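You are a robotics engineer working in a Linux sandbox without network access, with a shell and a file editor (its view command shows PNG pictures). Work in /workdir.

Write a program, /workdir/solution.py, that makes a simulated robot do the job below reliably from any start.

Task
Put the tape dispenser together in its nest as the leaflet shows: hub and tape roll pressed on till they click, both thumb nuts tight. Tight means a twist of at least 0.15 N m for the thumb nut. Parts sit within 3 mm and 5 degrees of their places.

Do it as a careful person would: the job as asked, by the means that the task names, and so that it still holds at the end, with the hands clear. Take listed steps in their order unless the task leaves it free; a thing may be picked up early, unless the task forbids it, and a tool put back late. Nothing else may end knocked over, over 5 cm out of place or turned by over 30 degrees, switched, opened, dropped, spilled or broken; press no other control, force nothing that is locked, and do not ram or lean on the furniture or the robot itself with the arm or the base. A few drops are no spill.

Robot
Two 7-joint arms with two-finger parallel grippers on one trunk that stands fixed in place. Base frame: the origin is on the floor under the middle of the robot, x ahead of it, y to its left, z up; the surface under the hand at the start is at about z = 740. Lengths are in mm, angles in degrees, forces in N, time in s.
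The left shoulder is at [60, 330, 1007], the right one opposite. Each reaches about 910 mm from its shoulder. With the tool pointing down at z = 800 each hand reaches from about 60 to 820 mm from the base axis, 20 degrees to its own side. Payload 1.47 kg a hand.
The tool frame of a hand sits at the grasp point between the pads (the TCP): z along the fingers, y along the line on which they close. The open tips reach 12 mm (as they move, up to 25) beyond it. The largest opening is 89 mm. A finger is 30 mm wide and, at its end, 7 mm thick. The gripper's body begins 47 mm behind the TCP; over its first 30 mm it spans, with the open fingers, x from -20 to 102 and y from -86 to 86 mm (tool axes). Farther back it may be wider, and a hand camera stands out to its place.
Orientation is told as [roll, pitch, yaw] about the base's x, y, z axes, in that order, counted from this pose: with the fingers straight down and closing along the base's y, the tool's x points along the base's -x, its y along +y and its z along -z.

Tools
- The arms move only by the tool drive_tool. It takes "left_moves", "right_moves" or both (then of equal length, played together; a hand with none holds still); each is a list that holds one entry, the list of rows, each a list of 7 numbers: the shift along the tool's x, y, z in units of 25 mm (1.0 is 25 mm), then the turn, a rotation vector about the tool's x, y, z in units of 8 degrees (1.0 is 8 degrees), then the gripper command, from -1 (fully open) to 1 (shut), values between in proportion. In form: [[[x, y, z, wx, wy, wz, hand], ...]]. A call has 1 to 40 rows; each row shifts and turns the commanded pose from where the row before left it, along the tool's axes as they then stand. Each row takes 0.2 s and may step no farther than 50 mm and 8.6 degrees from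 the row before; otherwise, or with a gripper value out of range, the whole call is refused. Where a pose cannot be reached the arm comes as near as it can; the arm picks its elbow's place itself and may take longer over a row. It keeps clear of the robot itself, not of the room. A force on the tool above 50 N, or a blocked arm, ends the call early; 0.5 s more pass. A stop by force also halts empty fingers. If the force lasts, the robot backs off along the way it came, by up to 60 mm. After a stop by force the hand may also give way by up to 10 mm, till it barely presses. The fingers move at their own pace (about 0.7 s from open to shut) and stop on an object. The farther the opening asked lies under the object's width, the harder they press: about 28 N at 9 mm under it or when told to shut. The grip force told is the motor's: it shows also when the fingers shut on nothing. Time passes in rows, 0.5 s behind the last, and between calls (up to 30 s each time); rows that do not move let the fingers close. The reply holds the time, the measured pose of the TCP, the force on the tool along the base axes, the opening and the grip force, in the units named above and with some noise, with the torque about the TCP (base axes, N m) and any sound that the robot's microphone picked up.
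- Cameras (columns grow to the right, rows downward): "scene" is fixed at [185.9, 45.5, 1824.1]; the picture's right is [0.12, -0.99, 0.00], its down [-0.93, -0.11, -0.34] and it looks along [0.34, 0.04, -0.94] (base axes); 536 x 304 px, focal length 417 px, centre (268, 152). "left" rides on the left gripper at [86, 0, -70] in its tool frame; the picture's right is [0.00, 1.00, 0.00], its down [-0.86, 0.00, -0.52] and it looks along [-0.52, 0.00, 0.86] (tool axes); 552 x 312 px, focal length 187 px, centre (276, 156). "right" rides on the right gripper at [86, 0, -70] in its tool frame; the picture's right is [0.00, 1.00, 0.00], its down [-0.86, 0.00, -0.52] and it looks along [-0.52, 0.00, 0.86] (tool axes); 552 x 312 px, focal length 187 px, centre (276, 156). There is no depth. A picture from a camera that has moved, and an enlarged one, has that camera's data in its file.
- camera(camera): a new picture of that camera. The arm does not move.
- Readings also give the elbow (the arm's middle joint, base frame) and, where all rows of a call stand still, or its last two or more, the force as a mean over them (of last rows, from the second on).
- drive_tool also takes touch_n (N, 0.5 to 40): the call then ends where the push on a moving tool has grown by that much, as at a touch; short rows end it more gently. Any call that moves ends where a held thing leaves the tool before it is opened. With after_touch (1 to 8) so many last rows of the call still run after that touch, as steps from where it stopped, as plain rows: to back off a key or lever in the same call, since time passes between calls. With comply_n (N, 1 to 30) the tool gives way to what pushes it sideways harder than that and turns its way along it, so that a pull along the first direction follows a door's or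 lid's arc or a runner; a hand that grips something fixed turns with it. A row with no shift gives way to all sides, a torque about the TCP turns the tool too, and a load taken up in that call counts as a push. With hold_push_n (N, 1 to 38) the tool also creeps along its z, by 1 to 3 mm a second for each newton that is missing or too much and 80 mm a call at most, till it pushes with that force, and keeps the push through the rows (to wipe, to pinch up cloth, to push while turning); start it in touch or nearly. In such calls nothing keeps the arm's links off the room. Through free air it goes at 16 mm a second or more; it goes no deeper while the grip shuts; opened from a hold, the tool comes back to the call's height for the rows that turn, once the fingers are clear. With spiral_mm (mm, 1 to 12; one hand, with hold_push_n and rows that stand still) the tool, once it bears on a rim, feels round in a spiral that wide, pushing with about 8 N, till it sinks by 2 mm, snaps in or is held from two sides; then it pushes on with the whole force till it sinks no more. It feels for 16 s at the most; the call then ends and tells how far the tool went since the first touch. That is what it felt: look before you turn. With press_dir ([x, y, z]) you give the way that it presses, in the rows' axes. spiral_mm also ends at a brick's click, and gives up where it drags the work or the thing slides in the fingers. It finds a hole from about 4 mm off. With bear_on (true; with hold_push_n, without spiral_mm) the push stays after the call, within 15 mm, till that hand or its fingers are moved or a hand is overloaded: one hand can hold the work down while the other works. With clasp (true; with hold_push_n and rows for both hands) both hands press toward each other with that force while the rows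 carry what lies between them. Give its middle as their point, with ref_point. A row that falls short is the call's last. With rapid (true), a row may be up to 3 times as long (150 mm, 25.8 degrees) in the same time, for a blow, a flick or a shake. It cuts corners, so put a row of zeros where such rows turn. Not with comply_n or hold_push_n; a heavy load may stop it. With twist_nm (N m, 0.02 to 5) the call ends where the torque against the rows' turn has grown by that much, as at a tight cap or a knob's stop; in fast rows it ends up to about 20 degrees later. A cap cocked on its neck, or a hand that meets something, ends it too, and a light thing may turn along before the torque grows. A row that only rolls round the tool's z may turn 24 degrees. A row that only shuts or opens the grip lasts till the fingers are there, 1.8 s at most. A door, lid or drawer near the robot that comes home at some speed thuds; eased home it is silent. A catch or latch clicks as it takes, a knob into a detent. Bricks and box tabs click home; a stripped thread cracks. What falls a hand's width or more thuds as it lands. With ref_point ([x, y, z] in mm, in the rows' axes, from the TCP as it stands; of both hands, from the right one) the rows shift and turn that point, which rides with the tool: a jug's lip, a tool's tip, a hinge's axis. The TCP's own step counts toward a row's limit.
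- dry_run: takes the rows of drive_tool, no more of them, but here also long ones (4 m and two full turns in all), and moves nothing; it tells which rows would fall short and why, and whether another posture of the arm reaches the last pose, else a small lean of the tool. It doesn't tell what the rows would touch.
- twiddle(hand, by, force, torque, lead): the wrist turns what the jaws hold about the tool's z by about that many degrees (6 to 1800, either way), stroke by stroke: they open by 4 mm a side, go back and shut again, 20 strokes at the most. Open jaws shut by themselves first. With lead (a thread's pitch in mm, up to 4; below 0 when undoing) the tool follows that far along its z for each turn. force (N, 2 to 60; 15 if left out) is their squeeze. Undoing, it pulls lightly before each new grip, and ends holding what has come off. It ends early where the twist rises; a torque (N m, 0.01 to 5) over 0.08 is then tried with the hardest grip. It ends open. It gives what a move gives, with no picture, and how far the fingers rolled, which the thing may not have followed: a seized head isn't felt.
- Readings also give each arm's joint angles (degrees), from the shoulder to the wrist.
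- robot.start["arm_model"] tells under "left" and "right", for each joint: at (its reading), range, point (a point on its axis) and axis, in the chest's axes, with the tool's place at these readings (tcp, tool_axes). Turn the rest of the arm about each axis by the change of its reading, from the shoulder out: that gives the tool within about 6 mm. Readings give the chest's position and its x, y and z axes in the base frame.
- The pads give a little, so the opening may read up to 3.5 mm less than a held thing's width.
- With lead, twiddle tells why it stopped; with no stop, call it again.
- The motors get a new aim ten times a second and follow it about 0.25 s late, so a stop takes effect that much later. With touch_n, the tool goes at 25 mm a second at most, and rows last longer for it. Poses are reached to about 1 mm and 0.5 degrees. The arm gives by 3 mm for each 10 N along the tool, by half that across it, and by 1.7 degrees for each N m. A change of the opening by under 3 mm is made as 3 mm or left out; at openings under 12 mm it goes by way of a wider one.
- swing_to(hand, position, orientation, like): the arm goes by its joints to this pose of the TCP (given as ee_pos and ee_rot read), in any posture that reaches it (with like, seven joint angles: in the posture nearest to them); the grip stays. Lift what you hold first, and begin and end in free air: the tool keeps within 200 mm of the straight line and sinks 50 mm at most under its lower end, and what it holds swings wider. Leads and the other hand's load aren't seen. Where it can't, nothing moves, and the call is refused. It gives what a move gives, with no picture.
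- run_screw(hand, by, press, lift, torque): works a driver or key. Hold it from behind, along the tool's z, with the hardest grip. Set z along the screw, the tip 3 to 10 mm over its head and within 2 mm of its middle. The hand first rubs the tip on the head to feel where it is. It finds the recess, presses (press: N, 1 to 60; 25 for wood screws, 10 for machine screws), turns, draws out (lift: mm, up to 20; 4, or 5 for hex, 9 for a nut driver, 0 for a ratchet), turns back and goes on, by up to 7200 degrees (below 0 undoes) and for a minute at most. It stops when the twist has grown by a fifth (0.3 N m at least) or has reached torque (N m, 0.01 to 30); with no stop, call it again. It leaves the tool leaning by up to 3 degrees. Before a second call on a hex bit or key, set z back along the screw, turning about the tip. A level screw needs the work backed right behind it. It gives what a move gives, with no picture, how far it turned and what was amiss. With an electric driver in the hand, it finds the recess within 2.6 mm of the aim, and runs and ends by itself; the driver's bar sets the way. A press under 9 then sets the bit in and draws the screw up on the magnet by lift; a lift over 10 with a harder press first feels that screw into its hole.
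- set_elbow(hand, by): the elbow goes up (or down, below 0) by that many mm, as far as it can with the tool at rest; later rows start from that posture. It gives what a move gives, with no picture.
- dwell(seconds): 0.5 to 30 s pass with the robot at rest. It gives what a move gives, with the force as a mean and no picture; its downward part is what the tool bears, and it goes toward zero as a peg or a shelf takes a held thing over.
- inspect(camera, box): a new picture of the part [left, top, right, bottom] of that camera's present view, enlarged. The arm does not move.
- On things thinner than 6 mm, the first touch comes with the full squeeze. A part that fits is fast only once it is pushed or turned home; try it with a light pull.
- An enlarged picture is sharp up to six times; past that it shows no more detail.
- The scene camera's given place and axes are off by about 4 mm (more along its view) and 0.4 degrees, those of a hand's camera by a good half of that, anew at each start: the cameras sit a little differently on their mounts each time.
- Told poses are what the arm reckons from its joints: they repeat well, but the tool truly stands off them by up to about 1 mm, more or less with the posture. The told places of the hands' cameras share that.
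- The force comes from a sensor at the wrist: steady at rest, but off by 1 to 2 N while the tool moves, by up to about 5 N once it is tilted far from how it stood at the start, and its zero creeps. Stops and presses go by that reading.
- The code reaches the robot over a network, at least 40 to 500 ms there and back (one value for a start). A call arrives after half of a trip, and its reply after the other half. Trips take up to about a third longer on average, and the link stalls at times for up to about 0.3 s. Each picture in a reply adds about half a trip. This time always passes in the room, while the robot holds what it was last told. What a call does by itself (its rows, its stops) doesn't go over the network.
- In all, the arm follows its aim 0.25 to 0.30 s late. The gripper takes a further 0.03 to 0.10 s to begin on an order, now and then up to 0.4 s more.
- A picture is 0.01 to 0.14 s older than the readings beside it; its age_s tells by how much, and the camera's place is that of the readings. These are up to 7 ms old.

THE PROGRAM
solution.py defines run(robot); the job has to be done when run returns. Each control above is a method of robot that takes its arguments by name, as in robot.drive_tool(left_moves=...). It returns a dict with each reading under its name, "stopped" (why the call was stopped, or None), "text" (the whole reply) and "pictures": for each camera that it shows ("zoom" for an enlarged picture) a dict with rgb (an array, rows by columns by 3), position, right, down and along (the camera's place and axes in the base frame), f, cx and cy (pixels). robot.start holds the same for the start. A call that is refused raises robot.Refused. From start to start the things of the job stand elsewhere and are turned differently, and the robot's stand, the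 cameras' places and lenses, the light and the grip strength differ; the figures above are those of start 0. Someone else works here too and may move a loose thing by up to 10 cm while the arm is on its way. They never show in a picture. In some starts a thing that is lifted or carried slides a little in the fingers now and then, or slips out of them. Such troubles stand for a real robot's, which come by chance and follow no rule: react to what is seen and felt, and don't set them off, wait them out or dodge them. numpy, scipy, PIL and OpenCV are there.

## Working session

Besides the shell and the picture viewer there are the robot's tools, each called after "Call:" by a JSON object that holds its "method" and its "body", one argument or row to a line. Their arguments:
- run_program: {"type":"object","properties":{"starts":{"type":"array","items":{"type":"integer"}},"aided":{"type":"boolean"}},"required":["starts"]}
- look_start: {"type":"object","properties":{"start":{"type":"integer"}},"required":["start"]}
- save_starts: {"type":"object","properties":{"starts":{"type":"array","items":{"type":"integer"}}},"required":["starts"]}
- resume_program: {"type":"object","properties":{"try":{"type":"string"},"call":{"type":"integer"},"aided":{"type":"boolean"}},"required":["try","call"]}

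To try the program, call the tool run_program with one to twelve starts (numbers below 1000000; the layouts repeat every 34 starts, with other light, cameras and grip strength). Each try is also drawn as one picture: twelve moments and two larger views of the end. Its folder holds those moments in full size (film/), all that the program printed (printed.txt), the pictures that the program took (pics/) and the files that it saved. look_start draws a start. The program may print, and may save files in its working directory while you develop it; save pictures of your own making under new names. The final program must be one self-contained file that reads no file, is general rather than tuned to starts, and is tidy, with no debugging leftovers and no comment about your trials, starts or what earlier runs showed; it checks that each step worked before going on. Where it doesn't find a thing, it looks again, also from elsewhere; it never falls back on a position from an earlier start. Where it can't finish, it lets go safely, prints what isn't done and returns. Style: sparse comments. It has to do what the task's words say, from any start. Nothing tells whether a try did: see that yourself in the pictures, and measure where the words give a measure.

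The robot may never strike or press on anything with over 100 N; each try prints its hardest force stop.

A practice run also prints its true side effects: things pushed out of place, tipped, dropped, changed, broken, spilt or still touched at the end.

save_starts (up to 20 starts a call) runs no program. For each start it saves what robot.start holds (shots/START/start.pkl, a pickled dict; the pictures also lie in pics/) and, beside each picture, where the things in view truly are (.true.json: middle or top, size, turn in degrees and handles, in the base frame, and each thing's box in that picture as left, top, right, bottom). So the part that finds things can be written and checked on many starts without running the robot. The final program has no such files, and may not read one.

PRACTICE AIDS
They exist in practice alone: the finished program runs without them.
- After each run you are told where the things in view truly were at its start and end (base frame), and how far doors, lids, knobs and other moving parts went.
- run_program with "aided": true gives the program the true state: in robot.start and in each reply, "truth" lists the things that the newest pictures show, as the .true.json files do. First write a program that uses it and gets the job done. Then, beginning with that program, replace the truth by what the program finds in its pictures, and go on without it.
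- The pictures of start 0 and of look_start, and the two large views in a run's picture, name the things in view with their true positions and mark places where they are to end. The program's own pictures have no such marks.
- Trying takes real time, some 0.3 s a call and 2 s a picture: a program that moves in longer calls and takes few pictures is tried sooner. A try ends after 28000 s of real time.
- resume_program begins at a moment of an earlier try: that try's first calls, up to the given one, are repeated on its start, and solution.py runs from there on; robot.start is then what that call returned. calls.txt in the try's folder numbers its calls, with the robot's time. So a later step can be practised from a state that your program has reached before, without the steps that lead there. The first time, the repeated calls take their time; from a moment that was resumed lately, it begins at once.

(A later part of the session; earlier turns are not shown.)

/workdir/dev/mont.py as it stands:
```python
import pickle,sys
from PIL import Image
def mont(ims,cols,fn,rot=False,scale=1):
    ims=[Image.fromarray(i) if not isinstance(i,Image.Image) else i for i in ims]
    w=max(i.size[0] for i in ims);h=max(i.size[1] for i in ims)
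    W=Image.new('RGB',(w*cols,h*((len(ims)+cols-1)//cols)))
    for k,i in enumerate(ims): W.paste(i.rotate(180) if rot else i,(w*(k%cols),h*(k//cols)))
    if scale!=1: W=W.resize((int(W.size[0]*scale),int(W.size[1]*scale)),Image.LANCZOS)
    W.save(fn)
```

```bash
cd /workdir && cat src/c_vision.py
```

```text
# ---------------------------------------------------------------- vision

def colour_masks(rgb):
    """Sorts the pixels by hue, which glare leaves alone."""
    r, g, b = cv2.split(rgb)
    across, along = 0.866 * (g - b), r - (g + b) / 2
    hue = (np.degrees(np.arctan2(across, along)) + 30) % 360 - 30
    chroma, value = np.hypot(across, along), rgb.max(2)
    vivid = chroma > 0.15 * value + 5
    teal = vivid & (np.abs(hue - 186) < 12)
    table_hue = np.median(hue[teal]) if teal.mean() > 0.05 else 186
    masks = {"table": vivid & (np.abs(hue - table_hue) < 12),
             "orange": vivid & (hue > -8) & (hue < 22),
             "wood": vivid & (hue >= 22) & (hue < 47),
             "yellow": (chroma > 0.06 * value + 12) & (hue >= 47) & (hue < 70),
             "blue": (chroma > 0.25 * value + 12) & (hue >= table_hue + 14) & (hue < 260)}
    masks["grey"] = ~np.any(list(masks.values()), 0)
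    return {name: mask.astype(np.float32) for name, mask in masks.items()}


def sample(image, pixels, how=cv2.INTER_LINEAR):
    pixels = pixels.astype(np.float32)
    return cv2.remap(image, pixels[..., 0], pixels[..., 1], how)


class View:
    """A picture with its camera. `mount` corrects the told camera pose; `covers` are the (pose, shape) in the way."""

    def __init__(self, picture, mount, covers=()):
        self.rgb = cv2.GaussianBlur(np.asarray(picture["rgb"], np.float32), (0, 0), 0.7)
        self.masks = colour_masks(self.rgb)
        self.size = np.array(self.rgb.shape[1::-1])
        self.f, self.centre = picture["f"], np.array([picture["cx"], picture["cy"]]) - 0.5
        self.told, self.mount, self.covers = camera_pose(picture), mount, list(covers)

    @property
    def camera(self):
        return self.told @ small_move(self.mount)

    def project(self, P):
        Q = apply(inv(self.camera), P)
        return Q[..., :2] / np.maximum(Q[..., 2:], 1) * self.f + self.centre

    def on_level(self, pixels, z):
        camera = self.camera
        flat = (np.asarray(pixels, float) - self.centre) / self.f
        rays = flat @ camera[:3, :2].T + camera[:3, 2]
        return camera[:3, 3] + rays * (z - camera[2, 3]) / np.minimum(rays[..., 2:], -0.05)

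    def shows(self, P, margin=3):
        pixels = self.project(P)
        seen = ((pixels > margin) & (pixels < self.size - 1 - margin)).all(1)
        for T, shape in self.covers:
            seen &= ~shape.hit(apply(inv(T), self.camera[:3, 3]), apply(inv(T), P), 1)
        return seen

    @cached_property
    def grain_lines(self):
        """At each pixel the doubled angle of the edge there as a vector, short where it is faint."""
        gx, gy = (cv2.Sobel(self.rgb, -1, *order) for order in ((1, 0), (0, 1)))
        xx, yy, xy = (cv2.GaussianBlur(g.sum(2), (0, 0), 1) for g in (gx * gx, gy * gy, gx * gy))
        return np.dstack([xx - yy, 2 * xy]) / (xx + yy + 4 * np.median(xx + yy) + 1)[..., None]

    def trace(self, T, shape):
        """The shape's outline where it is in view: points, outward directions, their pixels and pixels per mm."""
        step = np.clip(np.ptp(shape.corners, axis=0).max() / 30, 0.5, 3)
        P, N, along = shape.outline(apply(inv(T), self.camera[:3, 3]), step)
        P, N, along = apply(T, P), N @ T[:3, :3].T, along @ T[:3, :3].T
        seen = self.shows(P)
        P, N, along = P[seen], N[seen], along[seen]
        pixels = self.project(P)
        outward, tangent = (self.project(P + 0.1 * N) - pixels) * 10, unit(self.project(P + 0.1 * along) - pixels)
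        return P, N, pixels, outward - tangent * (outward * tangent).sum(1)[:, None]

    def edges(self, T, shape, inside, reach):
        """Looks for the shape's outline up to `reach` mm from where pose T puts it. Gives, for each outline point
        in view, the point, its outward direction, how far outward the edge is (nan if none) and a pixel's size."""
        P, N, pixels, outward = self.trace(T, shape)
        grain = 1 / np.linalg.norm(outward, axis=1)
        if not len(P):
            return P, N, grain, grain
        coloured = inside in self.masks
        half = int(np.clip((reach if coloured else min(reach, 1.2)) / np.median(grain), 2, 60)) + 2
        s = np.arange(-half, half + 0.1, 0.5)
        lines = np.clip(pixels[:, None] + s[:, None] * unit(outward)[:, None], 0, self.size - 1)
        rgb = sample(self.rgb, lines, cv2.INTER_CUBIC)
        change = rgb[:, :-2] - rgb[:, 2:]
        if not coloured:
            drop = change @ (0.7, 0.3, 0) * inside if inside else 0.7 * np.linalg.norm(change, axis=2)
        elif reach > 1:
            member = sample(self.masks[inside], lines)
            drop = 5 * (member[:, :-2] - member[:, 2:])
        else:
            member = sample(self.masks[inside], lines)
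            contrast = np.array([[1.0, 0, 0]]) if inside == "wood" else unit(rgb[:, 0] - rgb[:, -1])
            drop = (change * contrast[:, None]).sum(2)
            drop *= (member[:, :len(s) // 2].max(1) > 0.5)[:, None] & (member[:, -1:] < 0.5)
        peaks = (drop[:, 1:-1] >= np.maximum(drop[:, :-2], drop[:, 2:])) & (drop[:, 1:-1] > 1.5)
        merit = peaks * np.sqrt(np.abs(drop[:, 1:-1])) * (1 - 0.6 * np.abs(s[2:-2]) / half)
        k = merit.argmax(1) + 1
        a, b, c = (drop[np.arange(len(k)), k + j] for j in (-1, 0, 1))
        shift = 0.25 * (a - c) / np.minimum(a - 2 * b + c, -1e-6)
        return P, N, np.where(peaks.any(1), (s[k + 1] + shift) * grain, np.nan), grain


def camera_pose(picture):
    u, _, v = np.linalg.svd(np.array([picture["right"], picture["down"], picture["along"]], float).T)
    return pose(picture["position"], u @ v)


def edge_rows(view, T, marks, reach):
    """Edge measurements of one view: points, directions, offsets, weights, and the share that fits."""
    P, N, off, grain = (np.concatenate(x) for x in zip(*[view.edges(T, *mark, reach) for mark in marks]))
    found = np.isfinite(off)
    share = np.sum(np.abs(off[found]) < 0.3 + 0.7 * grain[found]) / max(len(off), 30)
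    P, N, off, grain = P[found], N[found], off[found], grain[found]
    return P, N, off, np.sqrt(16 / max(len(off), 32)) / (0.1 + 0.2 * grain), share


def agreement(marks, T, view, moves):
    """How well the marks run along the view's edges after each of the moves, up to 1."""
    P, _, _, outward = (np.concatenate(x) for x in zip(*[view.trace(T, shape) for shape, _ in marks]))
    if len(P) < 10:
        return np.zeros(len(moves))
    u, v = unit(outward).T
    lines = sample(view.grain_lines, view.project(P @ moves[:, :3, :3].transpose(0, 2, 1) + moves[:, None, :3, 3]))
    return (lines[..., 0] @ (u * u - v * v) + lines[..., 1] @ (2 * u * v)) / len(P)


def leverage(P, N, frame):
    """How far each point moves along N for a small move (mm, degrees) of `frame` along and about its own axes."""
    N = N @ frame[:3, :3]
    return np.c_[N, np.radians(np.cross(apply(inv(frame), P), N))]


def robust_step(J, off, weight, so_far, spread, reach):
    step = np.zeros(J.shape[1])
    for scale in (reach, reach / 2, reach / 3, reach / 3):
        w = weight / np.sqrt(1 + ((off - J @ step) / scale) ** 2)
        A, b = np.vstack([J * w[:, None], np.diag(1 / spread)]), np.r_[off * w, -so_far / spread]
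        step = np.linalg.lstsq(A, b, rcond=None)[0]
    return step


def grid(*spans):
    """All small moves within the spans (mm along, then degrees about three axes), given as (span, step) or 0."""
    axes = [np.arange(-span[0], span[0] + 1e-6, span[1]) if span else [0] for span in (spans + (0,) * 6)[:6]]
    return np.stack(np.meshgrid(*axes), -1).reshape(-1, 6)


def fit(marks, T, views, spread, reach=2, frame=None, tries=None):
    """Moves pose T till the marks lie on the views' edges, starting from the best of `tries`. `spread` is how far
    it is likely off along and about the axes of `frame`. Gives the pose and how well it agrees with each view."""
    frame = T if frame is None else frame
    local, spread, x = inv(frame) @ T, np.maximum(spread, 1e-3), np.zeros(6)
    if tries is not None:
        moves = np.tile(np.eye(4), (len(tries), 1, 1))
        moves[:, :3, 3], moves[:, :3, :3] = tries[:, :3], Rotation.from_rotvec(tries[:, 3:], degrees=True).as_matrix()
        scores = sum(agreement(marks, T, view, frame @ moves @ inv(frame)) for view in views)
        x += tries[np.argmax(scores - 0.005 * np.log1p((tries / spread) ** 2).sum(1))]
    for reach in [r for r in (reach, reach, reach / 2, reach / 4) if r > 1] + [1, 0.7, 0.7]:
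        moved = frame @ small_move(x)
        rows = [edge_rows(view, moved @ local, marks, reach)[:4] for view in views]
        P, N, off, weight = (np.concatenate(r) for r in zip(*rows))
        x += robust_step(leverage(P, N, moved), off, weight / max(reach / 2, 1), x, np.hypot(spread, x / 2), reach)
    T = frame @ small_move(x) @ local
    return T, np.array([agreement(marks, T, view, np.eye(4)[None])[0] for view in views])


def calibrate(mount, nest, views):
    """Finds, from views of the nest, how a camera truly sits (into `mount`) and where the nest is."""
    spread, x = np.array([2.5, 2.5, 2.5, 0.25, 0.25, 0.25, 20, 20, 1e-3, 1e-3, 1e-3, 10]), np.zeros(12)
    for reach in (10, 6, 3, 1, 0.7, 0.7):
        T, rows = nest @ small_move(x[6:]), []
        for view in views:
            P, N, off, weight, _ = edge_rows(view, T, NEST.marks, reach)
            rows.append((np.c_[-leverage(P, N, view.camera), leverage(P, N, T)], off, weight))
        x += robust_step(*(np.concatenate(r) for r in zip(*rows)), x, spread, reach)
        mount[:] = x[:6]
    return nest @ small_move(x[6:])


def match_patch(view, kind, at, poses):
    """Slides the kind's patch, in each pose, over its colour around a point: the best score and pose."""
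    cell, play = np.clip(kind.radius / 40, 0.6, 3), 0.6 * kind.radius
    eye, z = view.camera[:3, 3], at[2]
    slant = np.hypot(*(at - eye)[:2]) / (eye[2] - z)
    inner, extra = int((kind.radius + slant * kind.height + 8) / cell), int(play / cell)
    steps = np.arange(-inner - extra, inner + extra + 1) * cell
    pixels = view.project(at + np.stack(np.meshgrid(steps, steps, [0]), -1)[:, :, 0])
    picture = sample(view.masks[kind.colour], pixels)
    picture += 0.4 * (1 - sample(np.ones_like(view.masks[kind.colour]), pixels))
    best = (-1, None)
    for T in poses:
        rays = apply(T, kind.patch.corners) - eye
        shadow = eye[:2] + rays[:, :2] * (z - eye[2]) / rays[:, 2:]
        centring = at[:2] - (shadow.min(0) + shadow.max(0)) / 2
        inside = np.zeros((2 * inner + 1,) * 2, np.float32)
        kind.patch.paint(inside, (shadow + centring - at[:2]) / cell + inner)
        around = cv2.dilate(inside, cv2.getStructuringElement(cv2.MORPH_ELLIPSE, (13, 13)))
        around -= cv2.dilate(inside, np.ones((3, 3)))
        scores = cv2.matchTemplate(picture, inside / inside.sum() - around / around.sum(), cv2.TM_CCORR)
        _, score, _, where = cv2.minMaxLoc(cv2.GaussianBlur(scores, (3, 3), 0))
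        if score > best[0]:
            best = (score, pose((*(centring + (np.array(where) - extra) * cell), 0)) @ T)
    return best


def detect(view, kind):
    """Things of that kind standing on the table in the view, as (quality, pose)."""
    eye, z = view.camera[:3, 3], TABLE_Z + kind.patch.corners[:, 2].mean()
    mask = cv2.morphologyEx(view.masks[kind.colour], cv2.MORPH_OPEN, np.ones((3, 3)))
    loops, _ = cv2.findContours(mask.astype(np.uint8), cv2.RETR_LIST, cv2.CHAIN_APPROX_SIMPLE)
    span = np.ptp(kind.patch.corners[:, :2], axis=0).max() / 2
    found = []
    for loop in loops:
        if cv2.contourArea(loop, True) > -12:
            continue
        (x, y), radius = cv2.minEnclosingCircle(view.on_level(loop[:, 0], z)[:, :2].astype(np.float32))
        if not 0.65 * span < radius < 2.2 * kind.radius or np.hypot(x - eye[0], y - eye[1]) > 1.6 * (eye[2] - z):
            continue
        yaws = range(0, kind.turns or 1, 10)
        poses = [flat_pose(x, y, TABLE_Z, yaw) @ pose(-kind.middle * (1, 1, 0)) for yaw in yaws]
        score, T = match_patch(view, kind, np.array([x, y, z]), poses)
        if score > 0.3:
            tilt = 15 if kind is PLATE else 0
            spread = (9, 9, 8 if tilt else 0, tilt, tilt, 9 if kind.turns else 0)
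            T, (match,) = fit(kind.marks, T, [view], spread, 6, tries=None if kind.turns else grid((6, 1), (6, 1)))
            found.append((match * score ** 0.3 * view.shows(apply(T, kind.patch.corners)).mean(), T))
    return found


def find_leaflet(views):
    """Points over the far part of the table that all views show covered by something big and pale."""
    xs, ys = np.arange(700, 1000, 8.0), np.arange(-480, 480, 8.0)
    cells = np.stack(np.meshgrid(xs, ys, [TABLE_Z]), -1)[:, :, 0]
    seen, covered = np.zeros(cells.shape[:2]), np.zeros(cells.shape[:2])
    for view in views:
        shown = view.shows(cells.reshape(-1, 3)).reshape(seen.shape)
        seen += shown
        covered += shown & (sample(view.masks["table"], view.project(cells)) < 0.5)
    wide = cv2.morphologyEx(((covered == seen) & (seen > 0)).astype(np.uint8), cv2.MORPH_OPEN, np.ones((33, 1)))
    sheet = cv2.dilate(wide, np.ones((21, 7))) & (covered == seen)
    depth = np.cumsum(np.maximum.accumulate(sheet, 1), 1) * 8.0
    tops = cells + UP * np.minimum(3 * depth, 270)[..., None]
    return np.vstack([tops[depth > 0], tops[depth > 0] - 12 * UP])
```

```bash
cd /workdir && cat src/d_arm.py src/z_dev.py
```

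```text
# ---------------------------------------------------------------- arms

OPEN = 89.0
FINGERS_DOWN = np.diag([-1.0, 1.0, -1.0])


class Trouble(Exception):
    """A step did not go as it should, and may be tried again."""


class Lost(Exception):
    """The job can't go on."""


def tip_reach(gap):
    """How far the fingertips stand beyond the TCP; they swing on 55 mm links."""
    return np.sqrt(55 ** 2 - (35.5 - (OPEN - gap) / 2) ** 2) - 30


def hand_boxes(gap):
    """The hand as boxes (x0, x1, y0, y1, z0, z1) in the tool frame, the fingers first."""
    tip, y = tip_reach(gap), gap / 2
    finger = [(-15, 15, y, y + 7.5, tip - 20, tip), (-15, 15, y, y + 12, tip - 45, tip - 20),
              (-19, 19, y, y + 42, -70, tip - 45)]
    mirrored = [(x0, x1, -y1, -y0, z0, z1) for x0, x1, y0, y1, z0, z1 in finger]
    return np.array(finger + mirrored + [(-20, 20, -86, 86, -80, -47), (0, 104, -48, 48, -125, -47),
                                         (-50, 50, -70, 70, -300, -77)], float)


def clearance(T, gap, points):
    """The least distance from the hand at pose T to any of the points."""
    P = apply(inv(T), points)
    boxes = hand_boxes(gap)
    outside = np.maximum(np.maximum(boxes[:, None, ::2] - P, P - boxes[:, None, 1::2]), 0)
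    return np.sqrt((outside ** 2).sum(2).min(initial=1e6)) if lowest(T, gap) > TABLE_Z + 0.5 else 0.0


def lowest(T, gap):
    """The height of the hand's lowest point."""
    boxes = hand_boxes(gap)
    return T[2, 3] + np.minimum(boxes[:, ::2] * T[2, :3], boxes[:, 1::2] * T[2, :3]).sum(1).min()


def pointing_down(p, yaw, tilt=0.0):
    """A tool pose with the camera toward `yaw`; `tilt` swings the fingers toward the camera's side."""
    return pose(p, turn((0, 0, yaw + 180)) @ FINGERS_DOWN @ turn((0, tilt, 0)))


class Arm:
    def __init__(self, robot, side):
        self.robot, self.side, self.sign = robot, side, 1 if side == "left" else -1
        self.model = {key: np.array(robot.start["arm_model"][side][key], float)
                      for key in ("at", "point", "axis", "tcp", "tool_axes")}
        self.chest = pose(robot.start["chest position"], np.array(robot.start["chest axes"], float).T)
        self.shoulder = apply(self.chest, self.model["point"][0])
        self.heard, self.load, self.held = "", None, None
        self.read(robot.start)
        self.aim, self.asked_gap = self.tool, OPEN
        picture = robot.start["pictures"][side]
        self.eye = inv(self.tool) @ camera_pose(picture)
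        self.f, self.picture_size = picture["f"], np.array(picture["rgb"].shape[1::-1])
        self.mount = np.zeros(6)
        self.home = pointing_down((380, 450 * self.sign, TABLE_Z + 300), 0)

    def read(self, reply):
        def own(name):
            return np.array(reply[f"{self.side}_{name}"], float)
        R = Rotation.from_euler("xyz", own("ee_rot"), degrees=True).as_matrix() @ FINGERS_DOWN
        self.tool, self.gap, self.joints = pose(own("ee_pos"), R), float(own("finger_gap")), own("joint angles")
        self.force, self.torque = own("contact_force"), own("wrist_torque")
        self.stopped = reply.get("stopped")
        self.heard += str(reply.get("heard") or "")

    def outward(self, T):
        away = T[:3, 3] - self.shoulder
        return unit(away - T[:3, 2] * (away @ T[:3, 2]))

    def roll(self, T):
        """The last joint's angle at pose T, counter-clockwise from above."""
        return heading(self.outward(T) @ T[:3, :3])

    def reaches(self, T):
        """Whether the arm takes pose T with its elbow and wrist well bent, clear of the other arm."""
        wrist = T[:3, 3] - 247 * T[:3, 2] - 76 * self.outward(T) - self.shoulder
        span, out = np.linalg.norm(wrist), np.hypot(*wrist[:2])
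        if span > 640 or out < 150 or abs(self.roll(T)) > 150 or T[1, 3] * self.sign < -200:
            return False
        slope = np.arctan2(wrist[2], out) - np.arccos((351 ** 2 + span ** 2 - 298 ** 2) / (702 * span)) - 0.22
        pointing = np.arctan2(T[2, 2], T[:2, 2] @ wrist[:2] / out)
        return np.degrees(slope - pointing) > 8

    def posture(self, T):
        """Joint angles for pose T with the elbow straight up."""
        def miss(x):
            tool = pose(self.model["tcp"], self.model["tool_axes"].T)
            changes = np.insert(x, 2, 0) - self.model["at"]
            for point, axis, change in reversed(list(zip(self.model["point"], self.model["axis"], changes))):
                tool = pose(point, turn(axis * change)) @ pose(-point) @ tool
            off = inv(T) @ self.chest @ tool
            return np.r_[off[:3, 3], 5 * turn_vector(off[:3, :3])]
        way = self.model["axis"][0][2]
        guess = [way * heading(T[:3, 3] - self.shoulder), 20, 100, 0, 60, -way * self.roll(T)]
        return np.insert(least_squares(miss, guess).x, 2, 0)

    def swing(self, T):
        angles = Rotation.from_matrix(T[:3, :3] @ FINGERS_DOWN).as_euler("xyz", degrees=True)
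        self.read(self.robot.swing_to(hand=self.side, position=T[:3, 3].tolist(), orientation=angles.tolist(),
                                      like=self.posture(T).tolist()))
        self.aim = self.tool if self.stopped else T

    def play(self, poses, **options):
        """Drives through the poses, one a row. Tells whether they all ran."""
        for first in range(0, len(poses), 40):
            rows = []
            for T in poses[first:first + 40]:
                step, self.aim = inv(self.aim) @ T, T
                rows.append(np.r_[step[:3, 3] / 25, turn_vector(step[:3, :3]) / 8, 1 - 2 * self.asked_gap / OPEN])
            self.read(self.robot.drive_tool(**{f"{self.side}_moves": [np.array(rows).tolist()]}, **options))
            if self.stopped:
                self.aim = self.tool
                return False
        return True

    def line(self, A, B, stride=48.0):
        """Poses from A to B that start and end gently and turn the way the wrist can."""
        yaw = self.roll(B) - self.roll(A) + heading(B[:3, 3] - self.shoulder) - heading(A[:3, 3] - self.shoulder)
        yaw += turn_vector(turn(-yaw * UP) @ B[:3, :3] @ A[:3, :3].T)[2]
        rest, shift = turn_vector(turn(-yaw * UP) @ B[:3, :3] @ A[:3, :3].T), B[:3, 3] - A[:3, 3]
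        length = max(np.linalg.norm(shift) / stride, np.linalg.norm(yaw * UP + rest) / 8.4)
        steps = [0.25]
        while sum(steps) < length:
            steps.insert(len(steps) // 2, 0.55 if len(steps) < 3 else 1.0)
        return [pose(A[:3, 3] + t * shift, turn(t * yaw * UP) @ turn(t * rest) @ A[:3, :3])
                for t in np.cumsum(steps) / sum(steps)]

    def move(self, *goals, stride=48.0):
        poses = [T for A, B in zip((self.aim,) + goals, goals) for T in self.line(A, B, stride)]
        if not self.play(poses + poses[-1:]):
            raise Trouble(f"the {self.side} arm was stopped: {self.stopped}")
        if np.linalg.norm(self.tool[:3, 3] - self.aim[:3, 3]) > 8:
            self.aim = self.tool
            raise Trouble(f"the {self.side} arm fell short")

    def settle(self, T):
        """Moves to T, waits for the arm to get there and takes out what it still misses by."""
        for attempt in range(4):
            if attempt > 1:
                self.aim = self.tool
            self.move(T)
            if np.linalg.norm(T[:2, 3] - self.tool[:2, 3]) < 0.35 and abs(T[2, 3] - self.tool[2, 3]) < 0.6:
                break

    def feel(self, shift, force=4.0, stride=4.0):
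        """Shifts the tool till it touches something. Tells whether it got all the way."""
        return self.play(self.line(self.aim, pose(shift) @ self.aim, stride), touch_n=force)

    def withdraw(self, shift):
        """Backs out of a contact; the command may have run ahead of the tool there."""
        self.play(self.line(self.aim, pose(shift) @ self.aim, 12) + [pose(shift) @ self.aim] * 2)
        self.aim = self.tool

    def press(self, force, done):
        """Presses down ever harder till `done` or till that force, steering against the arm's sideways give."""
        start = self.aim
        for _ in range(30):
            if done() or self.force[2] > force - 1:
                break
            more = min(6.0, force - self.force[2])
            shift = 0.35 * self.force * (1, 1, 0) - more * (0.6 * UP + 0.25 * self.outward(self.tool))
            if not self.play([pose(shift * t) @ self.aim for t in (0.35, 0.7, 1, 1)]):
                return
        self.play(self.line(self.aim, start, 6))

    def jaws(self, gap):
        self.asked_gap = float(np.clip(gap, 0, OPEN))
        self.play([self.aim])

    def look(self, at=None, covers=()):
        """A view from the hand's camera, enlarged on the points `at` if given."""
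        if at is None:
            reply, name = self.robot.camera(camera=self.side), self.side
        else:
            Q, size = apply(inv(self.tool @ self.eye @ small_move(self.mount)), at), self.picture_size
            pixels = np.clip(Q[:, :2] / np.maximum(Q[:, 2:], 1) * self.f + size / 2, 0, size)
            half = size / 2 * np.clip(((np.ptp(pixels, axis=0) + 20) / size).max(), 1 / 6, 1)
            middle = np.clip((pixels.min(0) + pixels.max(0)) / 2, half, size - half)
            window = np.round(np.r_[middle - half, middle + half]).astype(int).tolist()
            reply, name = self.robot.inspect(camera=self.side, box=window), "zoom"
        picture = reply["pictures"][name]
        self.tool = camera_pose(picture) @ inv(self.eye)
        fingers = Shape(*[(z0, z1 + 1, box(x0 - 1, x1 + 1, y0 - 0.5, y1 + 2))
                          for x0, x1, y0, y1, z0, z1 in hand_boxes(self.gap)[:7]])
        return View(picture, self.mount, [(self.tool, fingers), *covers])


import pickle as _pk, traceback as _tb, time as _time
_LOG, _NOTES, _TRUTH = [], [], {}
def _fmt(x):
    if isinstance(x, np.ndarray) and x.shape == (4, 4):
        return '<%.1f %.1f %.1f|%.1f %.1f %.1f>' % (*x[:3, 3], *Rotation.from_matrix(x[:3, :3]).as_euler('xyz', degrees=True))
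    if isinstance(x, (np.ndarray, list, tuple)): return '[' + ' '.join(_fmt(y) for y in x) + ']'
    if isinstance(x, (float, np.floating)): return '%.2f' % x
    return str(x)
_init = View.__init__
def _init2(self, picture, *a, **k):
    _init(self, picture, *a, **k); self.picture = picture
View.__init__ = _init2
def note(*a, views=None, items=(), **k):
    _LOG.append('# ' + ' '.join(_fmt(x) for x in a) + (' @%d' % len(_NOTES) if views else ''))
    if views:
        _NOTES.append(dict(tag=a[0], views=[(v.picture, v.mount.copy(), [(T, s.source) for T, s in v.covers]) for v in views],
                           items=[(T, kind.name) for T, kind in items], **k))
class _Spy:
    def __init__(s, r): s.r, s.start, s.Refused, s.n = r, r.start, r.Refused, 0
    def __getattr__(s, name):
        def call(**k):
            s.n += 1
            a = ' '.join('%s=%s' % (q, len(v[0]) if q.endswith('moves') else _fmt(v)) for q, v in k.items())
            try: r = getattr(s.r, name)(**k)
            except s.Refused as e:
                _LOG.append('%d %s %s REFUSED %s' % (s.n, name, a, e)); raise
            h = k.get('hand') or k.get('camera') or ('left' if 'left_moves' in k else 'right')
            keys = set(r)
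            extra = [l for l in r['text'].splitlines() if not l.startswith(('left joints allow', 'right joints allow', 'left_', 'right_', 't:', 'chest', 'truth'))]
            extra = ['TOUCH' if 'changed by as much as was asked' in l else l for l in extra]
            _LOG.append('%d %s %s -> t=%s %s | %s' % (s.n, name, a, r.get('t'), ' '.join(str(r.get(h + '_' + q)).replace(' ', '') for q in ('ee_pos', 'ee_rot', 'contact_force', 'wrist_torque', 'finger_gap', 'joint angles')) if name not in ('inspect', 'camera') else '', ' / '.join(extra) if name not in ('inspect', 'camera') else ''))
            for t in r.get('truth') or []:
                key = (t['name'], tuple(t['centre']), t['tilt'], t['yaw'])
                if key not in _TRUTH:
                    _TRUTH[key] = 1; _LOG.append('  truth %s %s tilt %s yaw %s' % key)
            return r
        return call
_run = run
def run(robot):
    t0 = _time.process_time()
    try: _run(_Spy(robot))
    except Exception:
        _LOG.append(_tb.format_exc()); print(_LOG[-1][-500:])
    _LOG.append('# cpu %.0f' % (_time.process_time() - t0))
    open('log.txt', 'w').write('\n'.join(_LOG) + '\n'); _pk.dump(_NOTES, open('notes.pkl', 'wb'))
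```

```bash
cd /workdir && cat src/e_job.py
```

```text
# ---------------------------------------------------------------- the job

Grip = namedtuple("Grip", "point along width play")
Plan = namedtuple("Plan", "cost arm grip hold opening start goal")


def cover_grip(angle):
    return Grip((*arc(53.8, angle, angle, 1, COVER_AXIS)[0], 41), angle + 90, 4.7, 5)


# Where the fingertips take each part, the heading of the held faces, their distance and the room to let go.
GRIPS = {FRAME: [Grip((-75.2, 22.5, 33), 51, 5.9, 8)],
         HUB: [Grip((0, 0, 18), 0, 19.5, 8)],
         TAPE: [Grip((0, side * 42, 30), 0, 15, 8) for side in (1, -1)],
         SLEEVE: [Grip((0, 0, 30), 0, 13, 5)],
         ROLLER: [Grip((0, 0, 28), 0, 28, 6)],
         COVER: [cover_grip(angle) for angle in (80, 95, 65, 105, 50)],
         PLATE: [Grip((*RIB_MIDDLE, 5), RIB_HEADING, 12, 8), Grip((*RIB_MIDDLE, 5), RIB_HEADING + 90, 30, 6)],
         NUT: [Grip((0, 0, 2.5), 0, 23, 4)]}
# Each part with its seat in the frame, in the leaflet's order.
STEPS = [(FRAME, (0, 0, 0)), (HUB, (0, 0, 5.7)), (TAPE, (0, 0, 7.7)), (SLEEVE, (*PIN, 5.7)), (ROLLER, (*STUD_A, 5.7)),
         (COVER, (*np.negative(COVER_AXIS), 5.7)), (PLATE, (*np.subtract(STUD_A, PLATE_HOLES[0]), 57)),
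         (NUT, (*STUD_A, 60.5)), (NUT, (*STUD_B, 60.5))]
# How far over its seat a part meets its post, and how far over it the fingers let it go.
ENTRY = {FRAME: 5, HUB: 35.5, TAPE: 36, SLEEVE: 49.5, ROLLER: 67.5, COVER: 67.5, PLATE: 16, NUT: 12.5}
RELEASE = {FRAME: 0, HUB: 2, TAPE: 7, SLEEVE: 0, ROLLER: 0, COVER: 10, PLATE: 0, NUT: 7}
CLEAR_Z = TABLE_Z + 12 + STUD_TOP + 15
TWIST = 0.25
GOOD_MATCH = 0.5


class Thing:
    def __init__(self, kind, seat=None):
        self.kind, self.seat, self.pose, self.fitted = kind, seat, None, False

    @property
    def middle(self):
        return apply(self.pose, self.kind.middle)

    @property
    def corners(self):
        return apply(self.pose, self.kind.body.corners)


class Job:
    def __init__(self, robot):
        self.robot = robot
        self.arms = [Arm(robot, "left"), Arm(robot, "right")]
        self.parts = [Thing(kind, pose(seat)) for kind, seat in STEPS]
        self.nest, self.frame = Thing(NEST), self.parts[0]
        self.things = [self.nest, Thing(REST), *self.parts]
        self.leaflet = np.zeros((0, 3))

    def seat(self, thing):
        return (self.nest.pose @ FRAME_IN_NEST if thing is self.frame else self.frame.pose) @ thing.seat

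    def covers(self, *without):
        return [(t.pose, t.kind.body) for t in self.parts if t.fitted and t not in without]

    # ------------------------------------------------------------ getting about

    @staticmethod
    def aloft(T, gap=OPEN, load=None):
        """T, raised till the hand and the points it carries pass over everything."""
        low = min(lowest(T, gap), np.inf if load is None else apply(T, load)[:, 2].min())
        return raised(T, max(CLEAR_Z - low, 0))

    def travel(self, arm, T):
        """Goes to T over everything on the table, turning the hand well in front of the leaflet."""
        for other in self.arms:
            if other is not arm and T is not arm.home and not np.allclose(other.aim, other.home, atol=5):
                self.travel(other, other.home)
        load = apply(arm.held, arm.load.kind.body.corners) if arm.load else None
        ends = [self.aloft(E, arm.gap, load) for E in (arm.aim, T)]
        limit = self.leaflet[:, 0].min(initial=850) - 90
        turning = np.linalg.norm(turn_vector(T[:3, :3].T @ arm.aim[:3, :3])) > 30
        inner = [pose((min(limit - E[0, 3], 0) * turning, 0, 0)) @ E for E in ends]
        route = [arm.aim, ends[0], *inner, ends[1], T]
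        arm.move(*[B for A, B in zip(route, route[1:-1]) if not (same(A, B) or same(B, T))], T)
        if not arm.load and abs(arm.joints[2]) > 25:
            arm.swing(T)

    # ------------------------------------------------------------ looking

    def scan(self, arm, x, y, height=390):
        """A view straight down on the table from over (x, y)."""
        T = pointing_down((x, y, TABLE_Z + height), 0, 15) @ pose(-arm.eye[:3, 3])
        self.travel(arm, T)
        return arm.look(apply(T @ arm.eye, [(0, -72, 100), (0, 8, 100)]))

    def spot(self, views):
        """Updates the loose things that show in the views."""
        loose = [thing for thing in self.things if not thing.fitted]
        found = [(quality, kind, T, view.camera[:3, 3]) for kind in KINDS if any(t.kind is kind for t in loose)
                 for view in views for quality, T in detect(view, kind) if quality > GOOD_MATCH]
        known = [thing for thing in self.things if thing.fitted]
        for quality, kind, T, eye in sorted(found, key=lambda f: -f[0]):
            points = apply(T, kind.patch.corners[::4])
            if any(t.kind.body.hit(apply(inv(t.pose), eye), apply(inv(t.pose), points), 1.3).mean() > 0.6
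                   for t in known if t.kind.colour != "wood" or kind.colour == "wood"):
                continue
            middle = apply(T, kind.middle)
            if np.linalg.norm(self.leaflet[:, :2] - middle[:2], axis=1).min(initial=99) < 6 or abs(middle[1]) > 640:
                continue
            moves = [(25 if t.pose is None else np.linalg.norm(t.middle - middle), k)
                     for k, t in enumerate(loose) if t.kind is kind]
            if moves and (min(moves)[0] <= 25 or (quality > 0.7 and min(moves)[0] < 130)):
                known.append(loose.pop(min(moves)[1]))
                known[-1].pose = T
                note("spot", kind.name, quality, T)

    def survey(self):
        """Finds the nest, the leaflet and the parts, and how each camera sits."""
        views = [self.scan(arm, x, y * arm.sign) for arm in self.arms
                 for x, y in ((410, 300), (590, 300), (750, 300), (720 if arm.sign > 0 else 450, 0))]
        self.leaflet = find_leaflet(views)
        views.append(self.scan(self.arms[1], 600, 0))
        quality, nest = max((f for view in views for f in detect(view, NEST)), key=lambda f: f[0], default=(0, 0))
        if quality < GOOD_MATCH:
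            raise Trouble("the nest was not found")
        self.nest.pose, self.nest.fitted = nest, True
        for arm in self.arms[::-1]:
            away, close = self.nest.middle - arm.shoulder, []
            x, y, _ = self.nest.middle - unit(away * (1, 1, 0)) * max(np.hypot(*away[:2]) - 650, 0)
            for roll, height in ((90, 250), (90, 150), (0, 150), (-90, 150), (-90, 250)):
                self.travel(arm, pointing_down((x, y, TABLE_Z + height), heading(away) + roll))
                close.append(arm.look(self.nest.corners))
            self.nest.pose = calibrate(arm.mount, self.nest.pose, close)
            note("calibrated", arm.side, arm.mount, self.nest.pose)
        self.spot(views)
        note("survey", self.leaflet.min(0, initial=9999), self.leaflet.max(0, initial=0), views=views, items=[(t.pose, t.kind) for t in self.things if t.pose is not None])

    def search(self, thing, near):
        """Looks for a thing from one place after another, starting nearest to where it was."""
        places = [(x, y) for x in (400, 520, 640, 760) for y in (-400, -200, 0, 200, 400)]
        for x, y in sorted(places, key=lambda p: np.hypot(*(p - near[:2]))):
            view = self.scan(self.arms[int(y < 0 or (y == 0 and near[1] < 0))], x, y, 330)
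            self.spot([view])
            note("search", thing.kind.name, x, y, views=[view], items=[(t.pose, t.kind) for t in self.things if t.pose is not None])
            if thing.pose is not None:
                return
        raise Lost(f"the {thing.kind.name} was not found")

    def sight(self, thing, plan):
        """Measures a part from over its grasp. Tells whether the plan still holds."""
        arm, kind = plan.arm, thing.kind
        over = self.aloft(plan.start @ plan.hold)
        aside = pose(-60 * unit(over[:3, 0] * (1, 1, 0))) @ over
        if not self.rate(arm, aside, OPEN, self.leaflet, 10):
            aside = pose(-50 * unit((over[:3, 3] - arm.shoulder) * (1, 1, 0))) @ over
        views = []
        for T in (aside, over):
            self.travel(arm, T)
            views.append(arm.look(thing.corners))
        wide = arm.look()
        tilt = 8 if kind is PLATE or lean(plan.start) > 1 else 0
        T, match = fit(kind.marks, plan.start, views, (6, 6, 4 if tilt else 1.5, tilt, tilt, 5 if kind.turns else 0),
                       4, tries=grid((8, 0.8), (8, 0.8), (3, 1.5)))
        note("sight", kind.name, T, inv(plan.start) @ T, match, views=views + [wide], items=[(T, kind)])
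        if match.min() < GOOD_MATCH:
            thing.pose = None
        self.spot([wide])
        if match.min() < GOOD_MATCH:
            return False
        thing.pose = T
        return bool(self.rate(arm, T @ plan.hold, plan.opening, self.obstacles(thing, thing.middle)))

    def in_hand(self, arm):
        """Measures how the held part lies in the fingers."""
        kind = arm.load.kind
        if arm.gap < 2:
            raise Trouble(f"the {kind.name} slipped out")
        view = arm.look(apply(arm.tool @ arm.held, kind.body.corners))
        T, (match,) = fit(kind.marks, arm.tool @ arm.held, [view], (0.6, 1, 2, 0.5, 1.5, 1), 2,
                          arm.tool @ pose((0, 0, 17)), grid(0, (1.5, 0.75), (9, 0.6), 0, (8, 2)))
        note("in hand", pose((0, 0, -17)) @ inv(arm.tool) @ T @ inv(arm.held) @ pose((0, 0, 17)), match, arm.gap, views=[view], items=[(T, kind)], held=arm.held, tool=arm.tool)
        arm.held = inv(arm.tool) @ T

    def sight_frame(self, arm):
        """Measures the nest, or the frame in it, from where the hand is now."""
        target, marks = (self.frame, NESTED_FRAME_MARKS) if self.frame.fitted else (self.nest, NEST.marks)
        load = [(arm.tool @ arm.held, arm.load.kind.body)] if arm.load else []
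        view = arm.look(target.corners, self.covers(self.frame) + load)
        T, (match,) = fit(marks, target.pose, [view], (0.7, 0.7, 0, 0, 0, 0.4), 2, target.pose @ pose(target.kind.middle))
        note("frame", inv(target.pose) @ T, match, views=[view], items=[(T, target.kind)])
        if match > GOOD_MATCH:
            target.pose = T

    # ------------------------------------------------------------ planning

    def obstacles(self, without, near):
        points = np.vstack([self.leaflet] + [apply(t.pose, t.kind.body.points) for t in self.things
                                             if t is not without and t.pose is not None])
        distance = np.linalg.norm(points[:, :2] - near[:2], axis=1)
        return points[distance < 130 + 0.5 * (points[:, 2] - TABLE_Z)]

    @staticmethod
    def holds(kind):
        """Ways to hold a part, as (cost, grip, tool pose in the part's frame), the cheapest first."""
        found = []
        for rank, grip in enumerate(GRIPS[kind]):
            for yaw, tilt in product((0, 180) if kind.turns else (0,), (0, 10, -10, 20, -20, 28, 36)):
                low = 15 * np.sin(np.radians(tilt))
                T = pointing_down(grip.point, grip.along + yaw, tilt) @ pose((low, 0, -tip_reach(grip.width)))
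                found.append((abs(tilt) + 2 * rank * bool(kind.turns), grip, raised(T, abs(low) - low ** 2 / 15)))
        return sorted(found, key=lambda hold: hold[0])

    @staticmethod
    def spins(kind, T):
        return [T] if kind.turns else [T @ flat_pose(0, 0, 0, yaw) for yaw in range(0, 360, 15)]

    @staticmethod
    def rate(arm, T, gap, points, least=0.5, lift=0):
        """The cost of having the hand at T and `lift` over it, or None where it can't be."""
        if not (arm.reaches(T) and arm.reaches(raised(T, lift))):
            return None
        room = clearance(T, gap, points[points[:, 2] > lowest(T, gap) - 10])
        return (arm.roll(T) / 100) ** 2 + 12 / min(room + 1, 10) if room > least else None

    def plan(self, thing, start, goals):
        """The cheapest way to take the part from `start` to one of the goals, or None."""
        kind, best = thing.kind, None
        here = self.obstacles(thing, start[:3, 3])
        there = [self.obstacles(thing, goal[:3, 3]) for goal in goals]

        def ways(arm, hold, place, gap, points):
            return [(cost, gap, T) for T in self.spins(kind, place)
                    if (cost := self.rate(arm, T @ hold, gap, points, 0.5, CLEAR_Z - T[2, 3]))]

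        for (cost, grip, hold), arm in product(self.holds(kind), self.arms):
            if best and best.cost < cost + 2.4:
                break
            picks = [(c + extra, gap, T) for extra, spare in ((0, 18), (3, 7))
                     for c, gap, T in ways(arm, hold, start, grip.width + spare, here)]
            puts = picks and [way for goal, points in zip(goals, there)
                              for way in ways(arm, hold, goal, grip.width + grip.play, points)]
            if puts:
                pick, put = (min(options, key=lambda way: way[0]) for options in (picks, puts))
                if not best or cost + pick[0] + put[0] < best.cost:
                    best = Plan(cost + pick[0] + put[0], arm, grip, hold, pick[1], pick[2], put[2])
        return best

    def relay(self, thing, goal):
        """A plan that sets the part down on a free spot from which it can go to its goal."""
        kind = thing.kind
        places = [np.array([x, y, TABLE_Z]) for x in range(380, 740, 30) for y in range(-360, 361, 30)]
        tried = 0
        for place in sorted(places, key=lambda p: np.hypot(p[0] - 450, p[1])):
            near = self.obstacles(thing, place)
            if np.linalg.norm(near[:, :2] - place[:2], axis=1).min(initial=200) < max(kind.radius + 10, 40):
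                continue
            for yaw in range(0, kind.turns or 1, 45):
                T = flat_pose(*place, yaw) @ pose(-kind.middle * (1, 1, 0))
                first = self.plan(thing, thing.pose, [T])
                second = first and self.plan(thing, T, [goal])
                if second and second.cost < 25:
                    return first
            tried += 1
            if tried > 12:
                break
        return None

    # ------------------------------------------------------------ handling

    def pick(self, thing, plan):
        arm, kind = plan.arm, thing.kind
        grasp = thing.pose @ plan.hold
        way = thing.pose[:3, 2] * (kind.height - plan.grip.point[2] + 8)
        arm.asked_gap = plan.opening
        arm.settle(pose(way) @ grasp)
        if not arm.feel(-way):
            short = np.linalg.norm(arm.tool[:3, 3] - grasp[:3, 3])
            if short > 3:
                raise Trouble(f"the fingers met something at the {kind.name}")
            arm.move(raised(arm.aim, 0.7))
        arm.jaws(0)
        if abs(arm.gap - plan.grip.width) > 2.5:
            arm.jaws(plan.opening)
            raise Trouble(f"the fingers missed the {kind.name}")
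        x, _, z = (inv(arm.tool) @ grasp)[:3, 3]
        arm.load, arm.held, arm.heard = thing, pose((x, 0, z)) @ inv(plan.hold), ""
        note("closed", arm.gap, inv(arm.tool) @ grasp)
        arm.move(pose(12 * unit(way)) @ arm.aim, stride=8)

    def carry(self, arm, goal):
        """Takes the held part over a goal and looks how it lies in the fingers."""
        self.travel(arm, self.aloft(goal @ inv(arm.held), arm.gap, apply(arm.held, arm.load.kind.body.corners)))
        self.in_hand(arm)

    def let_go(self, arm, play):
        if arm.load:
            arm.load.pose = arm.tool @ arm.held
            arm.jaws(arm.gap + play)
        arm.load = None
        arm.withdraw(UP * max(CLEAR_Z - lowest(arm.tool, arm.gap), 0))
        arm.jaws(OPEN)

    def set_down(self, plan):
        arm = plan.arm
        self.carry(arm, plan.goal)
        arm.settle(raised(plan.goal, 8) @ inv(arm.held))
        arm.feel(-12 * UP, 3, 1.5)
        self.let_go(arm, plan.grip.play + 6)

    def insert(self, thing, plan):
        arm, kind = plan.arm, thing.kind
        spin = pose(R=(inv(self.seat(thing)) @ plan.goal)[:3, :3])

        def tool_at(height):
            return raised(self.seat(thing) @ spin, height) @ inv(arm.held)

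        def height():
            return (arm.tool @ arm.held)[2, 3] - self.seat(thing)[2, 3]

        self.carry(arm, plan.goal)
        end = RELEASE[kind] - (0 if kind is TAPE else 2)
        for attempt in range(4):
            arm.move(tool_at(ENTRY[kind] + 5))
            self.sight_frame(arm)
            self.in_hand(arm)
            arm.settle(tool_at(ENTRY[kind] + 4))
            for force in (4, 8):
                arm.feel(UP * (end - height()), force, 2.5)
                note("down", inv(self.seat(thing) @ spin) @ arm.tool @ arm.held, arm.force)
                if not RELEASE[kind] + 3 < height() < ENTRY[kind] - 3:
                    break
            if height() > RELEASE[kind] + 3 and attempt:
                arm.play([arm.aim] * 10, hold_push_n=8, spiral_mm=4, press_dir=(-arm.tool[2, :3]).tolist())
                arm.aim = arm.tool
                note("spiral", inv(self.seat(thing) @ spin) @ arm.tool @ arm.held, arm.force)
            if height() < RELEASE[kind] + 3 or (kind in (HUB, TAPE) and height() < 20):
                return self.let_go(arm, plan.grip.play)
            arm.withdraw(UP * (ENTRY[kind] + 8 - height()))
        raise Trouble(f"the {kind.name} does not go on")

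    def confirm(self, thing, arm):
        """Looks whether the part lies at its seat, or just over it where it has yet to be driven home."""
        kind, seat = thing.kind, self.seat(thing)
        thing.pose = seat
        view = arm.look(thing.corners, self.covers(self.frame))
        marks = NESTED_FRAME_MARKS if kind is FRAME else kind.marks
        pivot = seat @ pose((*COVER_EYE, 0)) if kind is COVER else seat
        T, (match,) = fit(marks, seat, [view], (0.5, 0.5, 4, 0.2, 0.2, 3 if kind.turns else 0), 3, pivot,
                          grid((1, 1), (1, 1), (20, 1), 0, 0, (6, 1.5) if kind is COVER else 0))
        note("confirm", inv(seat) @ T, match, views=[view], items=[(T, kind)])
        thing.fitted = True
        if kind is FRAME:
            thing.pose = flat_pose(*T[:2, 3], seat[2, 3], heading(T[:, 0]))

    def bring(self, thing):
        """One pick of the part, which takes it to its seat or to a spot on the way there."""
        goal = raised(self.seat(thing), RELEASE[thing.kind])
        plan = self.plan(thing, thing.pose, [goal])
        relay = (not plan or plan.cost > 33) and self.relay(thing, goal)
        plan = relay or plan
        if not plan:
            raise Lost(f"no hand can take the {thing.kind.name}")
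        note("plan", thing.kind.name, "relay" if relay else "", plan.cost, plan.arm.side, plan.grip.along, 180 - lean(plan.hold), plan.opening, plan.goal)
        if not self.sight(thing, plan):
            return
        self.pick(thing, plan)
        if relay:
            self.set_down(plan)
        else:
            self.insert(thing, plan)
            self.confirm(thing, plan.arm)

    # ------------------------------------------------------------ driving home

    def stances(self, thing, tip, gap, step=15):
        """For each arm and heading, the cost and the pose of an upright hand with its fingertips at `tip`."""
        points = self.obstacles(thing, tip)
        for arm in self.arms:
            ahead = heading(tip - arm.shoulder)
            poses = [pointing_down(tip + tip_reach(gap) * UP, ahead + roll) for roll in range(-135, 136, step)]
            yield arm, [(self.rate(arm, T, gap, points, 1, 40), T) for T in poses]

    def press_home(self, thing):
        kind = thing.kind
        gap = 0 if kind is HUB else 80
        top = apply(thing.pose, UP * kind.height)
        options = [(cost + np.linalg.norm(T - arm.aim) / 100, arm, T)
                   for arm, rated in self.stances(thing, top, gap) for cost, T in rated if cost]
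        _, arm, T = min(options, key=lambda option: option[0])

        def clicked():
            return any(sound in a.heard for a in self.arms for sound in ("snap", "click"))

        self.travel(arm, self.aloft(T))
        arm.jaws(gap)
        arm.settle(raised(T, 24))
        if arm.feel(-28 * UP, 4, 3):
            raise Trouble(f"the {kind.name} is not where it was put")
        note("top", arm.tool[2, 3] - T[2, 3])
        arm.press(42, clicked)
        note("pressed", clicked(), arm.tool[2, 3] - T[2, 3])
        self.let_go(arm, 0)
        if not clicked():
            raise Trouble(f"the {kind.name} has not clicked")

    def tighten(self, nut):
        """Runs the nut down in strokes that keep the fingers clear of the plate's rib, till it is tight."""
        grip = GRIPS[NUT][0]
        gap = grip.width + grip.play
        arcs = [(arm, [T for _, T in run]) for arm, rated in self.stances(nut, apply(nut.pose, 4 * UP), gap, 3)
                for free, run in groupby(rated, lambda r: bool(r[0])) if free]
        arm, arc_poses = max(arcs, key=lambda a: min(len(a[1]), 49) - abs(a[0].roll(a[1][len(a[1]) // 2])) / 100
                             - np.linalg.norm(a[1][0] - a[0].aim) / 200)
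        middle, stroke = arc_poses[len(arc_poses) // 2], min(3 * (len(arc_poses) - 1), 144)
        self.travel(arm, self.aloft(middle))
        view = arm.look(apply(raised(nut.pose, 4), NUT.body.corners))
        T, match = fit(NUT.marks, raised(nut.pose, 6), [view], (0.5, 0.5, 3, 0, 0, 0), tries=grid((1, 0.5), (1, 0.5), (8, 0.5)))
        note("nut", stroke, inv(nut.pose) @ T, match, views=[view], items=[(T, NUT)])
        start = raised(middle, 6) @ flat_pose(0, 0, 0, -stroke / 2)
        arm.asked_gap = gap + 2
        arm.settle(raised(start, 14))
        if not arm.feel(-14 * UP):
            raise Trouble("the fingers met something at the thumb nut")
        turned = 0
        while turned < 10 * 360:
            arm.jaws(0)
            before = arm.tool
            step = 24 if turned < 4.5 * 360 else 6
            count = int(np.ceil(stroke / step))
            free = arm.play([start @ flat_pose(0, 0, a / 360, a) for a in np.linspace(0, stroke, count + 1)[1:]], twist_nm=0.1)
            turned += turn_vector(before[:3, :3].T @ arm.tool[:3, :3])[2]
            note("stroke", turned, free, arm.force, arm.torque, arm.gap)
            if not free:
                for _ in range(25):
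                    if abs(arm.torque[2]) > TWIST:
                        break
                    arm.play([arm.aim @ flat_pose(0, 0, 0, 1.5)] * 2)
                    note("ramp", turn_vector(before[:3, :3].T @ arm.tool[:3, :3])[2], arm.force, arm.torque, arm.gap)
                break
            arm.jaws(gap)
            start = raised(middle, max(6 - turned / 360, 0)) @ flat_pose(0, 0, 0, -stroke / 2)
            arm.play([start @ flat_pose(0, 0, 0, a) for a in np.linspace(stroke, 0, int(np.ceil(stroke / 24)) + 1)[1:]])
        arm.jaws(gap)
        self.let_go(arm, 0)

    # ------------------------------------------------------------ the whole

    def install(self, thing):
        near = self.nest.middle
        for _ in range(6):
            try:
                if thing.pose is None:
                    self.search(thing, near)
                near = thing.middle
                if not thing.fitted:
                    self.bring(thing)
                if thing.fitted:
                    if thing.kind in (HUB, TAPE):
                        self.press_home(thing)
                    elif thing.kind is NUT:
                        self.tighten(thing)
                    for arm in self.arms:
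                        arm.heard = ""
                    return
            except Trouble as trouble:
                note("TROUBLE", trouble)
                for arm in self.arms:
                    if arm.load:
                        near = arm.tool[:3, 3]
                    self.let_go(arm, 8)
                if not thing.fitted:
                    thing.pose = None
        raise Lost(f"the {thing.kind.name} could not be fitted")

    def do(self):
        for arm in self.arms:
            y = arm.sign * np.clip(arm.sign * arm.tool[1, 3], 300, 450)
            arm.move(pose((400, y, TABLE_Z + 320), arm.tool[:3, :3]))
        for arm in self.arms:
            arm.swing(arm.home)
        self.survey()
        for thing in self.parts:
            self.install(thing)
        for arm in self.arms:
            self.travel(arm, arm.home)


def run(robot):
    Job(robot).do()
```

```bash
cd /workdir && ls runs | tail -8; ls runs/011_start38 | head -20; ls runs/011_start38/film; ls dev; cat dev/lg.sh; cat dev/show.py; cat dev/lib.py
```

```text
008_start41
008_start42
008_start43
008_start44
008_start45
009_start4
010_start38
011_start38
calls.txt
film
film.png
log.txt
notes.pkl
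pics
printed.txt
solution.py
00_0s.png
01_42s.png
02_84s.png
03_106s.png
04_149s.png
05_212s.png
06_296s.png
07_415s.png
08_569s.png
09_666s.png
10_780s.png
11_879s.png
a.png
a_geo_old.py
b.png
ba.py
base.py
c.png
cal4.pkl
d.png
d1.py
layouts.pkl
lg.sh
lib.py
m0.png
m1.png
m2.png
mont.py
ortho.py
rings.py
show.py
t1.py
t2.py
t3.py
t4.py
t5.py
t6.py
tab.py
#!/bin/sh
# usage: lg.sh run pattern
grep -hE "$2" /workdir/runs/$1*/log.txt | sed 's/drive_tool //; s/_moves//' | sed -E 's/ \[[^ ]*\] \| / | /; s/-0\.0([ |>])/0\1/g; s/([ |<])0\.0([ |>])/\10\2/g' | cut -c1-${3:-200}
from lib import *
KN={k.name:k for k in KINDS}
def load(run):
    N=pickle.load(open(glob.glob(f'/workdir/runs/{run}*/notes.pkl')[0] if '_' not in run else f'/workdir/runs/{run}/notes.pkl','rb'))
    return N
def mk(v): return View(v[0],v[1],[(T,Shape(*s)) for T,s in v[2]])
if __name__=='__main__':
    N=load(sys.argv[1]); ims=[]
    for i in sys.argv[2].split(','):
        n=N[int(i)]
        for v in n['views']:
            v=mk(v); ims.append(draw(v,[(T,m[0]) for T,k in n['items'] for m in KN[k].marks],k=1,step=2,gain=float(sys.argv[3]) if len(sys.argv)>3 else 1))
    mont(ims,min(3,len(ims)),'/workdir/dev/a.png')
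import glob,pickle,sys,time
for _f in sorted(glob.glob('/workdir/src/[a-y]_*.py')): exec(compile(open(_f).read(),_f,'exec'))
from mont import mont
np.set_printoptions(precision=2,suppress=True,linewidth=170)
TN={'dispenser frame':FRAME,'guide sleeve':SLEEVE,'rubber roller':ROLLER,'palm cover':COVER,'side plate':PLATE,'roll hub':HUB,'spare tape roll':TAPE,'thumb nut':NUT,'plate rest':REST}
def draw(view,items,k=2,step=1.5,gain=1):
    im=cv2.resize(np.clip(view.rgb*gain,0,255).astype(np.uint8),None,fx=k,fy=k,interpolation=cv2.INTER_CUBIC)
    for T,sh in items:
        P=apply(T,sh.outline(apply(inv(T),view.camera[:3,3]),step)[0])
        ok=view.shows(P)
        for (u,v),o in zip((view.project(P)+.5)*k,ok):
            if 0<=u<im.shape[1] and 0<=v<im.shape[0]: im[int(v),int(u)]=(255,255,255) if o else (255,0,255)
    return im
```

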